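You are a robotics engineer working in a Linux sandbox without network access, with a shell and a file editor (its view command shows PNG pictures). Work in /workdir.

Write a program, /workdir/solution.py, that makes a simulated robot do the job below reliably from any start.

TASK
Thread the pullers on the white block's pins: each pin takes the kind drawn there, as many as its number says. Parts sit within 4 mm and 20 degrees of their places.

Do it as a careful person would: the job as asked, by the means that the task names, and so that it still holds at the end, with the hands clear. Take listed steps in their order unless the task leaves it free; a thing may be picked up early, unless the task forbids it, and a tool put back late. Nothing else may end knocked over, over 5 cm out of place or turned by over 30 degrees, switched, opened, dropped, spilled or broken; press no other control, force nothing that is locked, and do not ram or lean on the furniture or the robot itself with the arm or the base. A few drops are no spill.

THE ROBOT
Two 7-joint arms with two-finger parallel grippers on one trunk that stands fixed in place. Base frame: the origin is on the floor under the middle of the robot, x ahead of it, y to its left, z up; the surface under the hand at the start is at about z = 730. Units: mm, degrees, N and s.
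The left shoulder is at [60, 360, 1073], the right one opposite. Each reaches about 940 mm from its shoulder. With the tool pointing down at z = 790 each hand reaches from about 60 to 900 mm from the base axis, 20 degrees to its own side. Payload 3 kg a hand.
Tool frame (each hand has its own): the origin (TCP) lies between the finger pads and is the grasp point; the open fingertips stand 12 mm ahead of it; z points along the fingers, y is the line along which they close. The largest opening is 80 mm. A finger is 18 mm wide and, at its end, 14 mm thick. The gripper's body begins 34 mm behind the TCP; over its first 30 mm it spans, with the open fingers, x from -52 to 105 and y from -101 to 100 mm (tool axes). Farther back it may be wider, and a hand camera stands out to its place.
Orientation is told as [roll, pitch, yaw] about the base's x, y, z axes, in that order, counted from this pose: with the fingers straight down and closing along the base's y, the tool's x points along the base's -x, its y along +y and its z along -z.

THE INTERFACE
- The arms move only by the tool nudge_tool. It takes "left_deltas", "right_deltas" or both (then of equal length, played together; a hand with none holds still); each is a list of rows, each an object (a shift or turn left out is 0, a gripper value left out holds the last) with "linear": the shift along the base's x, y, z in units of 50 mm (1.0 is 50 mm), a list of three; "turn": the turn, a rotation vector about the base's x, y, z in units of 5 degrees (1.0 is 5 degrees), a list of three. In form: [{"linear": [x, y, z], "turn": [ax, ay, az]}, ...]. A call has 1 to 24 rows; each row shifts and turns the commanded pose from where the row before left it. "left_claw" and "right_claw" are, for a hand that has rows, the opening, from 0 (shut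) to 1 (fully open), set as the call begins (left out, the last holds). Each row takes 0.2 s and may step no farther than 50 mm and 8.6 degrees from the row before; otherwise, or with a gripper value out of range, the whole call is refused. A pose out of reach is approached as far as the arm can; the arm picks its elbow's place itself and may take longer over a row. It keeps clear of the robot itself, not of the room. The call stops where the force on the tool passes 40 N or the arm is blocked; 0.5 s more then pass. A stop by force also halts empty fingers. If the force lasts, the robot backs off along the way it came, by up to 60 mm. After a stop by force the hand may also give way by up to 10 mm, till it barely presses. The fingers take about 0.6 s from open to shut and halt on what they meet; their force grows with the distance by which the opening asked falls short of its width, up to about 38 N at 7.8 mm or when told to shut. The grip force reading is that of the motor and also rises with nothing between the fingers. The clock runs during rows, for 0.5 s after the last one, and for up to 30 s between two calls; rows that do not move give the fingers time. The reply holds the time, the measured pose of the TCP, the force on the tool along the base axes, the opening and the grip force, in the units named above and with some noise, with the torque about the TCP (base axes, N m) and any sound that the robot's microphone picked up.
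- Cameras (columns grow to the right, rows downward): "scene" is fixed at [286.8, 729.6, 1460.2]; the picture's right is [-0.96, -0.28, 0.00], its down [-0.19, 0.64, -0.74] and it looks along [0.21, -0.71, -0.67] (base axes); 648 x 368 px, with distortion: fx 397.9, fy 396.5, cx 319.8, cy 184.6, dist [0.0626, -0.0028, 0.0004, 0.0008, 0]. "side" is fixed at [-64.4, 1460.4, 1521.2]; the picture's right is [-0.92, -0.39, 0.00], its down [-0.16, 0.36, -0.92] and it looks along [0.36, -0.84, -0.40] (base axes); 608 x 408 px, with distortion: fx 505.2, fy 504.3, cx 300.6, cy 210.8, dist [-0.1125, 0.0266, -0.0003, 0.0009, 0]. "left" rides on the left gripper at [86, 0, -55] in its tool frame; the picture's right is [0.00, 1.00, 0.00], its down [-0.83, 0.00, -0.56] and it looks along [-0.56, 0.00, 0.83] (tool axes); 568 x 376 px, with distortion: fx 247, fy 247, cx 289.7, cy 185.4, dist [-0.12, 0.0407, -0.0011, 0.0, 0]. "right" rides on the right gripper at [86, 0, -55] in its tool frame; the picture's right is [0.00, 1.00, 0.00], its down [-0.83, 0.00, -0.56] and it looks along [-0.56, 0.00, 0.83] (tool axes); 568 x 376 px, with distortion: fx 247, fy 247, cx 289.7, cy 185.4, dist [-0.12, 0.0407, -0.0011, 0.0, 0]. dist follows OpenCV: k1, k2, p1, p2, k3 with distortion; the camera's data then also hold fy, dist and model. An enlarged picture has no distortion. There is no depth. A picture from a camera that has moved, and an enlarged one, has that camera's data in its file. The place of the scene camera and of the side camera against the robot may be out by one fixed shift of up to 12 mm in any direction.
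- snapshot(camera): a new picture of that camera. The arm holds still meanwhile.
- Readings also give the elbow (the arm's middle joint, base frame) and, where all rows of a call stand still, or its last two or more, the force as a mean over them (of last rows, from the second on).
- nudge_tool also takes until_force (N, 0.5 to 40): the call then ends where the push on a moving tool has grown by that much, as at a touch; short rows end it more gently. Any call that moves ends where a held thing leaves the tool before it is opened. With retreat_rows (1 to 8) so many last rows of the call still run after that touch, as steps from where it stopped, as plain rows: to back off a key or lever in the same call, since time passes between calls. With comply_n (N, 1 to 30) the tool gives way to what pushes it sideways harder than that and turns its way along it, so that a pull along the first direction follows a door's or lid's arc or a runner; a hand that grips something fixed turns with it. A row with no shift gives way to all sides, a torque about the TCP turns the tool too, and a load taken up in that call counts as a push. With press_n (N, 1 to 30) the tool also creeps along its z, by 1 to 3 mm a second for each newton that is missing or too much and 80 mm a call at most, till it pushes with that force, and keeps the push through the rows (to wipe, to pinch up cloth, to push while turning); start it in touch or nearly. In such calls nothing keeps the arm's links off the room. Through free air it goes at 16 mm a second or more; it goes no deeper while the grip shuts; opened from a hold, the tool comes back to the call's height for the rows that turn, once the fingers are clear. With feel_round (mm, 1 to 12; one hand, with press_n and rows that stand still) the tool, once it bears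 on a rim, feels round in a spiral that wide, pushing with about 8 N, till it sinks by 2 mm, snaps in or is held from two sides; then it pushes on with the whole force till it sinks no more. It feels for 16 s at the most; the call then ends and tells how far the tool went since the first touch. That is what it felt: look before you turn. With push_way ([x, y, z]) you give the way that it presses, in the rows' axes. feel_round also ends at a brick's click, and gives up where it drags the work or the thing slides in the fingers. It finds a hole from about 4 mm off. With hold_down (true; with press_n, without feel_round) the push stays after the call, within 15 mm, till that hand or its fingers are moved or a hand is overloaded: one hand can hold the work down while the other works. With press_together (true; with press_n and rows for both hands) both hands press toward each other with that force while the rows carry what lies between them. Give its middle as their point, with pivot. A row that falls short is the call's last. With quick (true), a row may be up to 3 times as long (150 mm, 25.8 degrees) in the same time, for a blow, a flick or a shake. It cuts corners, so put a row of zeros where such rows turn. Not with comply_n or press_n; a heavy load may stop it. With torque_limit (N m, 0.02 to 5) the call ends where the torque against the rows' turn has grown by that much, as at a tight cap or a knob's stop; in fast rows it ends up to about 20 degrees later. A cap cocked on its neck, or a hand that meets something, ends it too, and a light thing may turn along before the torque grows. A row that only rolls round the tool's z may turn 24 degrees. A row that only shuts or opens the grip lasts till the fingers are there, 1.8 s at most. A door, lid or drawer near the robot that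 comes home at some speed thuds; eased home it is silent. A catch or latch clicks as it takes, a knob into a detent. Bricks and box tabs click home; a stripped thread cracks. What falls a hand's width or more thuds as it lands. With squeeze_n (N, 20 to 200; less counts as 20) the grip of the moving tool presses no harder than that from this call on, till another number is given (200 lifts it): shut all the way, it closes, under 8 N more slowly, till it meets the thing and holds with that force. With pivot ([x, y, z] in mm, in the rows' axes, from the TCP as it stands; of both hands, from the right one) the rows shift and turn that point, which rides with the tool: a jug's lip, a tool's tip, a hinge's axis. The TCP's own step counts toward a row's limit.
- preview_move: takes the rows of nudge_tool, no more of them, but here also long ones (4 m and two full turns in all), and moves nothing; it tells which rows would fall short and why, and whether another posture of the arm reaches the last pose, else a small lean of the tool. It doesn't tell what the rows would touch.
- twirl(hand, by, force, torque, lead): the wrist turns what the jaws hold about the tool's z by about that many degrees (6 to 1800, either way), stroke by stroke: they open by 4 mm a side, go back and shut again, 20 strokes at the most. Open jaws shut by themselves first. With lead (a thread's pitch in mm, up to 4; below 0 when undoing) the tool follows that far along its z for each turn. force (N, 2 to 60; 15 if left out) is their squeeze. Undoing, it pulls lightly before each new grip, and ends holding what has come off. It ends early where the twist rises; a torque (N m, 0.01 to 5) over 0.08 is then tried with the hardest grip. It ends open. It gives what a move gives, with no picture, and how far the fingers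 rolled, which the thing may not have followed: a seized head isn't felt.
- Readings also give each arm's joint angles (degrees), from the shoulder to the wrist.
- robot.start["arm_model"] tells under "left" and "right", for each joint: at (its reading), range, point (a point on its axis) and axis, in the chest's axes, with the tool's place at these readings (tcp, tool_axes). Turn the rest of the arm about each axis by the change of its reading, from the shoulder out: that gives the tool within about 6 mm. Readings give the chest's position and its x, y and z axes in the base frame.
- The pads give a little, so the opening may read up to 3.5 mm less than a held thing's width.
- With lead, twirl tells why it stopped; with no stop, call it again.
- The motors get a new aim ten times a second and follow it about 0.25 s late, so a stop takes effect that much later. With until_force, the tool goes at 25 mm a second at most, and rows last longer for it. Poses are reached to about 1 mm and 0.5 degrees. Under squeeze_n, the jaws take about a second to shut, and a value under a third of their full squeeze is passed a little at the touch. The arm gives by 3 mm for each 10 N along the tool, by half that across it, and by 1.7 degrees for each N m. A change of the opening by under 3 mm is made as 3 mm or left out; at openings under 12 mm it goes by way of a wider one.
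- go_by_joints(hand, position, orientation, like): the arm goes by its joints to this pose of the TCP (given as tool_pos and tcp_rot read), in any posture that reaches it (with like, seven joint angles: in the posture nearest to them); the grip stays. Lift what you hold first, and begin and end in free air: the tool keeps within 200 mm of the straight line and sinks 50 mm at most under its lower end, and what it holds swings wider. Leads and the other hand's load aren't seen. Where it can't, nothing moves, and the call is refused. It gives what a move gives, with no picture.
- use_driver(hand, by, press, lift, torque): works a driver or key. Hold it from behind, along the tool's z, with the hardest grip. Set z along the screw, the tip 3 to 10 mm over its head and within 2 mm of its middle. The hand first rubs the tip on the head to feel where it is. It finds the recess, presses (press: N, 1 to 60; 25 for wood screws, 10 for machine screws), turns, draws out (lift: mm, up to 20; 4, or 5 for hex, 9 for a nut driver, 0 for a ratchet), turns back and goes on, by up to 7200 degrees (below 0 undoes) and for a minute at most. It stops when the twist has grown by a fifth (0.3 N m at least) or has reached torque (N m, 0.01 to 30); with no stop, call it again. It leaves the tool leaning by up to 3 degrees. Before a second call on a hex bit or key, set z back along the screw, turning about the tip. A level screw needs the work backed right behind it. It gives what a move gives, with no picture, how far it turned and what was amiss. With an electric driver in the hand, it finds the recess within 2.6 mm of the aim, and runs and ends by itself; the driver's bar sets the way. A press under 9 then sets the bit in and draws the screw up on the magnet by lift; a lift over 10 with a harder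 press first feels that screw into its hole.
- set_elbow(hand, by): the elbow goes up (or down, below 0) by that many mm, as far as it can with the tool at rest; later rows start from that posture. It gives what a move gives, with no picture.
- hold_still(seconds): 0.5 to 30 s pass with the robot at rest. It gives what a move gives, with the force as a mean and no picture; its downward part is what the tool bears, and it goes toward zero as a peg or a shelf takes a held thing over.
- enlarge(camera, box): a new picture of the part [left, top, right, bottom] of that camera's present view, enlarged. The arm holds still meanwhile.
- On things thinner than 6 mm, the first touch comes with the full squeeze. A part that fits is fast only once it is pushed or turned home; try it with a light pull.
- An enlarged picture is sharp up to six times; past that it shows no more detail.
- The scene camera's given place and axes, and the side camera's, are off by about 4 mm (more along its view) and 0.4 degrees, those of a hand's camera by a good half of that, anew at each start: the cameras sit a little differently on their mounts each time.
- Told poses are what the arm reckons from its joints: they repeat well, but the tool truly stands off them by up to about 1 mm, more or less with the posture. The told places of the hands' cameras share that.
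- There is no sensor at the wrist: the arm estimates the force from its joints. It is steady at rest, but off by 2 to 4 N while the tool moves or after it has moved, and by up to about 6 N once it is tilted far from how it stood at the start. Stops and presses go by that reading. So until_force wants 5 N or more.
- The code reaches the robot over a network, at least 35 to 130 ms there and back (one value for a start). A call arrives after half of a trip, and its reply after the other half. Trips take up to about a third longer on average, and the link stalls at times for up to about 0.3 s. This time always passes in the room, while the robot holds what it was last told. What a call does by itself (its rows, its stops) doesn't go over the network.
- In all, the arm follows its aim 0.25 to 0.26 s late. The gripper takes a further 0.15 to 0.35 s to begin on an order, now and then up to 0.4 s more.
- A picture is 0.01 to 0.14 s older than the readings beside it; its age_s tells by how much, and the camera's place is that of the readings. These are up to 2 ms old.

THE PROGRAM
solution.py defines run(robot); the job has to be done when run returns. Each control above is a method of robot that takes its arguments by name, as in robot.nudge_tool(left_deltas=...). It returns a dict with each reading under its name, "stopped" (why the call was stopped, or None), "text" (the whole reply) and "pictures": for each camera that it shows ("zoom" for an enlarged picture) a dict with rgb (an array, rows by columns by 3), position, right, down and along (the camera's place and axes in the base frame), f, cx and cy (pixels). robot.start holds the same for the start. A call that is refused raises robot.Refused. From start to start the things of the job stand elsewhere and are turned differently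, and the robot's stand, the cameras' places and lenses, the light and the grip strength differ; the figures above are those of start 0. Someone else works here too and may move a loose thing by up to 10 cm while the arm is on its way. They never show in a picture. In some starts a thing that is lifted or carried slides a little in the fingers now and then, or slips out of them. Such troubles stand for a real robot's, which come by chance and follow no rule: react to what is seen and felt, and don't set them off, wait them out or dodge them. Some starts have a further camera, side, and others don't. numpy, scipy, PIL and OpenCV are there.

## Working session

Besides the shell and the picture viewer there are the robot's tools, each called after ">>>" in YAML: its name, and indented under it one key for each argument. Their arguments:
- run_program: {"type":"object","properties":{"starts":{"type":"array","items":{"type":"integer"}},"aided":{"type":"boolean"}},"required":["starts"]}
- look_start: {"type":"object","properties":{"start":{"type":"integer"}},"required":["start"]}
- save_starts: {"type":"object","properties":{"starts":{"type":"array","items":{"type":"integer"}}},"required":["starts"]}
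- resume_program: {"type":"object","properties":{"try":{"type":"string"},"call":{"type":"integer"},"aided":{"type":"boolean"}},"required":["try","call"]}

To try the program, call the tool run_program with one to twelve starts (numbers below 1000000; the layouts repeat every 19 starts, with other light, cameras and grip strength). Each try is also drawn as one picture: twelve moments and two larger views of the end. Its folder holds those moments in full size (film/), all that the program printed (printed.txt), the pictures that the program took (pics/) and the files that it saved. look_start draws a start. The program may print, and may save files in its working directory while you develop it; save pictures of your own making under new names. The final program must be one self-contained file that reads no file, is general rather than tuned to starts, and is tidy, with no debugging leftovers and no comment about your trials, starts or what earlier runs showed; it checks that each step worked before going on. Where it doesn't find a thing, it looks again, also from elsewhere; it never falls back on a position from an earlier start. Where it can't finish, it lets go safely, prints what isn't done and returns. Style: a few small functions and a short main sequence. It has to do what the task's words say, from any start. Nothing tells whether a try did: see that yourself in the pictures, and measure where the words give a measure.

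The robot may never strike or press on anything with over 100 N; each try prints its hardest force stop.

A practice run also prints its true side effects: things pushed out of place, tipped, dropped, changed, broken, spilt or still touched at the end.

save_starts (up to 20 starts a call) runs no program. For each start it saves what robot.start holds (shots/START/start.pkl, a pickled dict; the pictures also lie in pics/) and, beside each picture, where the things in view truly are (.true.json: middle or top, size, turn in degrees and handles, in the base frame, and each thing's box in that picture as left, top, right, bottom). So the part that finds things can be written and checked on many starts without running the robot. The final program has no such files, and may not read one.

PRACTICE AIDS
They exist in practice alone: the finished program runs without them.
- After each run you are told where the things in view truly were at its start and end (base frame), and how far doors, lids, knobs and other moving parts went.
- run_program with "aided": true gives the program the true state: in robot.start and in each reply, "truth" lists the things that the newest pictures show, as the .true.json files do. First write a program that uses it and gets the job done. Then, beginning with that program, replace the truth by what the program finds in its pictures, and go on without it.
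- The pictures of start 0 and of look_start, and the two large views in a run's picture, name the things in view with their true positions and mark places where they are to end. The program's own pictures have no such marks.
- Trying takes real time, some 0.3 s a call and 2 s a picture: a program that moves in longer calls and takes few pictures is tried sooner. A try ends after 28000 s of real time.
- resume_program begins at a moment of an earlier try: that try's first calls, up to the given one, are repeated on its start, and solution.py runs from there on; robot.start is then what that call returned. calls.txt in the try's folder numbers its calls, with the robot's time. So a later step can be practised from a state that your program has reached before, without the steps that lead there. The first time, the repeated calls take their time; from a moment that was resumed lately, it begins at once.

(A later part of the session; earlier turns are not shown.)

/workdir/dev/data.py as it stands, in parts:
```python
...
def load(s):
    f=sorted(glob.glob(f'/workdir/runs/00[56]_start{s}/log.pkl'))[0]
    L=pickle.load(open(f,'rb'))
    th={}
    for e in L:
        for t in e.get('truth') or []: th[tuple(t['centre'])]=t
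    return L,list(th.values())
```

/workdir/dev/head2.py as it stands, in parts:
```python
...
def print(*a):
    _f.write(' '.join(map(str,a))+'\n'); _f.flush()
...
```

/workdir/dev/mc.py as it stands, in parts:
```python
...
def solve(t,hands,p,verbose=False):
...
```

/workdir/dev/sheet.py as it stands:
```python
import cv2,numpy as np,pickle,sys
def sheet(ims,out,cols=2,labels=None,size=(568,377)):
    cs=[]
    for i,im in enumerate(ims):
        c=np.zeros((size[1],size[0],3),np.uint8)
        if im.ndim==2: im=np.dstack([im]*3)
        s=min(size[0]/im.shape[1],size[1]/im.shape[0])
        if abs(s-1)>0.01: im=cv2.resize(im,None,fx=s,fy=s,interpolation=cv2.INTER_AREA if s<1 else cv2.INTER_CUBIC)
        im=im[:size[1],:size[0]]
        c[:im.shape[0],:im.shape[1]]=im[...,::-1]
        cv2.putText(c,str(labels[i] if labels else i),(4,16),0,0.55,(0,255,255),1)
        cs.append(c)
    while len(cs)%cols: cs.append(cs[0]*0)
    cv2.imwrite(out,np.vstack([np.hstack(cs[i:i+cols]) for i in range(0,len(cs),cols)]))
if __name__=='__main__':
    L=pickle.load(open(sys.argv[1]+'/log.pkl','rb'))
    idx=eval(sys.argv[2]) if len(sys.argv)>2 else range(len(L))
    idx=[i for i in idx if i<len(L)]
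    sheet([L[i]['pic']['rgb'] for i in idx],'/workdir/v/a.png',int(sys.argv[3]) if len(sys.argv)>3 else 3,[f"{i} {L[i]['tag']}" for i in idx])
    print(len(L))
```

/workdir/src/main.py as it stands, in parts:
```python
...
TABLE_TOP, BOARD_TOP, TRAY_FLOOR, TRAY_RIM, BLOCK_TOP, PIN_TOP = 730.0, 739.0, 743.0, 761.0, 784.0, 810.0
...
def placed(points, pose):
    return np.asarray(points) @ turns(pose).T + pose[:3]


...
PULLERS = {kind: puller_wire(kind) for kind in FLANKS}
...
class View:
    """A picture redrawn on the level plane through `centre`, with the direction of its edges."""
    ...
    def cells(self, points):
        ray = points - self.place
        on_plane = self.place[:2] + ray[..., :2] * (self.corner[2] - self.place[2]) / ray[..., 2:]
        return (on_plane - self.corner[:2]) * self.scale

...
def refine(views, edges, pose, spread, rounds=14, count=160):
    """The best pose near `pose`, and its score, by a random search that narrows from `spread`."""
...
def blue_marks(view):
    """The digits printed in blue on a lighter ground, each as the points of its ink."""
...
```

View /workdir/v/b.png

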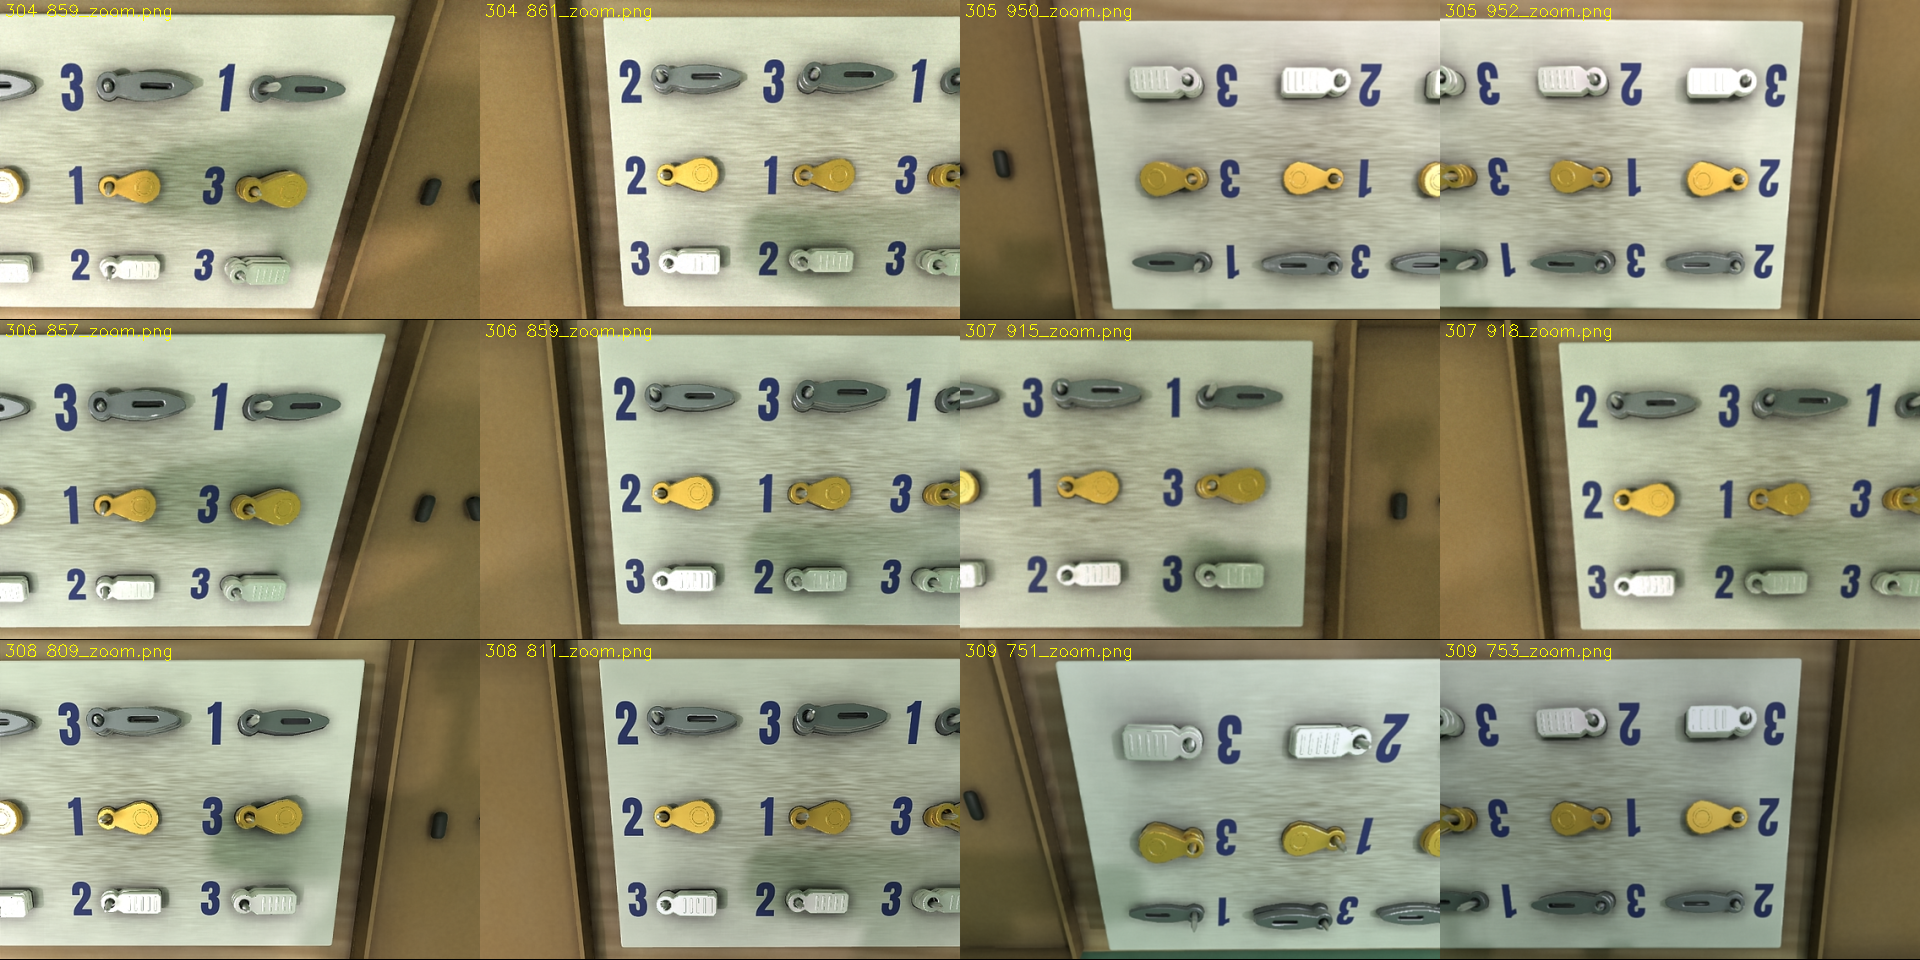

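View /workdir/v/a.png

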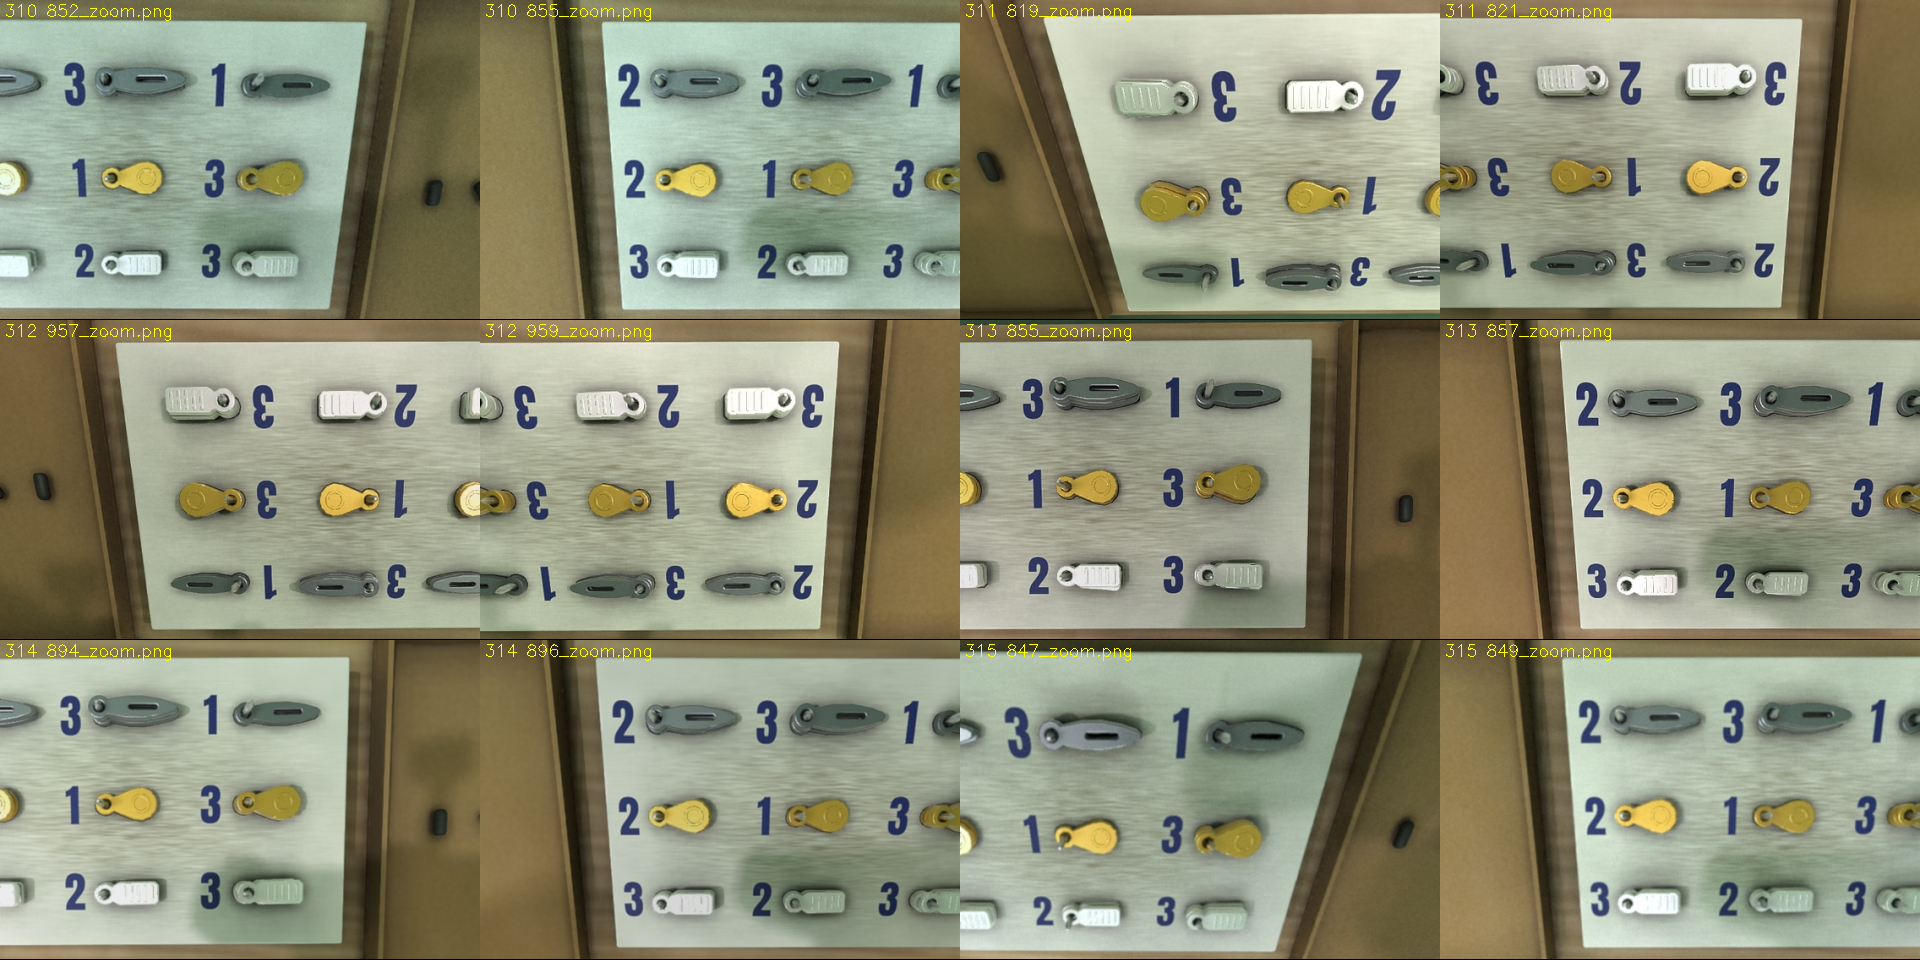

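```bash
cd /workdir && cat > dev/heights.py <<'E'
import sys,glob,json,cv2,numpy as np
sys.path[:0]=['/workdir/src','/workdir/dev']
from lib import *
BL={0:(640,-75),1:(540,-125),2:(640,-25),3:(640,-75),4:(640,75),5:(590,-25),6:(590,25),7:(590,-125),8:(590,-25),9:(690,-125),10:(640,-75),11:(670,-75),12:(640,-25),13:(590,25),14:(640,-125),15:(690,25),16:(590,-75),17:(590,25),18:(590,25)}
n=int(sys.argv[1])
WANT={'ribbed':(3,2,3),'teardrop':(2,1,3),'long':(2,3,1)}
for f in sorted(glob.glob(f'/workdir/runs/{n:03d}_start*')):
    s=int(f.split('start')[-1]); b=np.r_[BL[s%19],BLOCK_TOP]
    z=sorted(glob.glob(f+'/pics/*_zoom.png'),key=lambda x:int(x.split('/')[-1].split('_')[0]))[-3:]
    views=[]
    for x in z:
        p={k:(np.array(v) if isinstance(v,list) else v) for k,v in json.load(open(x[:-4]+'.json')).items()}
        p['rgb']=cv2.imread(x)[...,::-1].copy()
        v=View(p,np.zeros(6),b,np.array([115,170]),2.5)
        views.append((v,np.array([m.mean(0) for m in blue_marks(v)])))
    out=[]
    for kind,dx in (('long',58),):
        for dy,want in zip((107.5,15.7,-76.2),WANT[kind]):
            pin=b+(dx,dy,0); rays=[]; yaws=[]
            for v,marks in views:
                d=np.linalg.norm(marks-(pin+(0,21,0)),axis=1)
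                if d.min()>12: continue
                digit=marks[d.argmin()]
                if not v.valid[tuple(np.rint(v.cells(digit+(0,-70,0))).astype(int)[::-1])]: continue
                best=None
                for k in range(4):
                    pose,sc=refine([v],PULLERS[kind],np.r_[digit+(0,-21,5*k),-90,0,0],(1.5,1.5,0,3,0,0))
                    if best is None or sc>best[1]: best=(pose,sc)
                top=placed((20,0,4.55),best[0]); yaws.append(best[0][3])
                rays.append((v.place-digit,top-digit))
            if len(rays)<2: out.append(f'{want}: one view'); continue
            A=np.zeros((3,3)); B=np.zeros(3)
            for o,t in rays:
                u=(t-o)/np.linalg.norm(t-o); P=np.eye(3)-np.outer(u,u); A+=P; B+=P@o
            q=np.linalg.solve(A,B)
            out.append(f'want {want}: {(q[2]+0.45)/5:.2f} layers, yaw {np.mean(yaws):.0f}, off {q[0]:+.1f} {q[1]+41:+.1f}')
    print(s,' | '.join(out))
E
OMP_NUM_THREADS=1 python3 dev/heights.py 21; for d in runs/021_start3*; do echo $d; grep -i -c "thud" $d/calls.txt; done | paste - -; head -5 runs/021_start314/calls.txt | cut -c1-300; grep -i "40 N\|force" runs/021_start314/calls.txt | grep -v until_force | head -5 | cut -c1-300
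```

```text
304 want 2: 2.12 layers, yaw -90, off +0.2 -0.8 | want 3: 3.03 layers, yaw -91, off +0.0 -0.6 | want 1: 1.05 layers, yaw -92, off -1.6 +0.1
305 want 2: 2.07 layers, yaw -90, off -0.1 +0.0 | want 3: 2.87 layers, yaw -91, off -0.8 +0.3 | want 1: 0.02 layers, yaw -91, off -0.1 -1.0
306 want 2: 1.64 layers, yaw -90, off +0.1 +0.5 | want 3: 3.39 layers, yaw -90, off +0.5 +0.4 | want 1: 0.85 layers, yaw -89, off -0.7 -0.3
307 want 2: 2.48 layers, yaw -90, off -0.8 -1.2 | want 3: 3.41 layers, yaw -91, off -0.5 -0.4 | want 1: 1.27 layers, yaw -90, off -1.6 +0.0
308 want 2: 2.57 layers, yaw -91, off -0.5 -1.7 | want 3: 3.26 layers, yaw -89, off +0.5 +0.2 | want 1: 1.52 layers, yaw -90, off -0.5 -0.7
309 want 2: 2.39 layers, yaw -90, off -0.8 -1.5 | want 3: 3.10 layers, yaw -90, off -0.2 -1.1 | want 1: 1.03 layers, yaw -91, off -1.3 -0.2
310 want 2: 2.31 layers, yaw -90, off +0.0 -0.7 | want 3: 3.10 layers, yaw -90, off -0.4 -0.4 | want 1: 0.66 layers, yaw -90, off -1.1 -0.3
311 want 2: 2.17 layers, yaw -89, off -0.1 -0.7 | want 3: 3.09 layers, yaw -90, off +0.4 -0.9 | want 1: 1.23 layers, yaw -92, off -1.4 +0.3
312 want 2: 2.71 layers, yaw -89, off -0.6 -0.8 | want 3: 3.12 layers, yaw -91, off +0.7 -1.3 | want 1: 1.19 layers, yaw -91, off -0.3 -0.8
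313 want 2: 2.64 layers, yaw -90, off -1.3 -1.4 | want 3: 3.26 layers, yaw -91, off -0.2 -0.5 | want 1: 1.36 layers, yaw -90, off -0.8 +0.1
314 want 2: 2.36 layers, yaw -90, off +0.2 -1.4 | want 3: 3.01 layers, yaw -90, off +0.5 +0.5 | want 1: 1.09 layers, yaw -90, off -1.3 -0.4
315 want 2: 2.24 layers, yaw -90, off -0.3 -0.2 | want 3: 3.19 layers, yaw -91, off -0.1 +0.4 | want 1: 0.93 layers, yaw -91, off -1.5 +1.0
runs/021_start304	0
runs/021_start305	0
runs/021_start306	0
runs/021_start307	0
runs/021_start308	0
runs/021_start309	0
runs/021_start310	0
runs/021_start311	0
runs/021_start312	0
runs/021_start313	0
runs/021_start314	0
runs/021_start315	0
1 1.3 s nudge_tool
2 2.3 s nudge_tool
3 2.4 s snapshot
4 4.5 s nudge_tool
5 6.3 s nudge_tool
```

```bash
cd /workdir && cut -d' ' -f4- runs/021_start3*/calls.txt | cut -c1-140 | sed 's/[0-9]\+\(\.[0-9]\+\)\?/N/g' | sort | uniq -c | sort -rn | head -20; python3 - <<'E'
import sys,glob,cv2
sys.path[:0]=['/workdir/dev']
from sheet import sheet
ims=[];lab=[]
for s in (306,312):
    z=sorted(glob.glob(f'/workdir/runs/021_start{s}/pics/*_zoom.png'),key=lambda x:int(x.split('/')[-1].split('_')[0]))
    im=cv2.imread(z[-3])[...,::-1]; ims.append(cv2.resize(im,None,fx=2,fy=2,interpolation=cv2.INTER_CUBIC)); lab.append(f'{s} {z[-3][-12:]}')
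    im=cv2.imread(sorted(glob.glob(f'/workdir/runs/021_start{s}/film/*'))[-1])[...,::-1]; ims.append(cv2.resize(im,None,fx=2,fy=2,interpolation=cv2.INTER_CUBIC)); lab.append(f'{s} end')
sheet(ims,'/workdir/v/a.png',2,lab,size=(1000,640))
E
```

```text
   6997 nudge_tool
   1752 enlarge
    793 set_elbow
    160 snapshot
      1 go_by_joints
```

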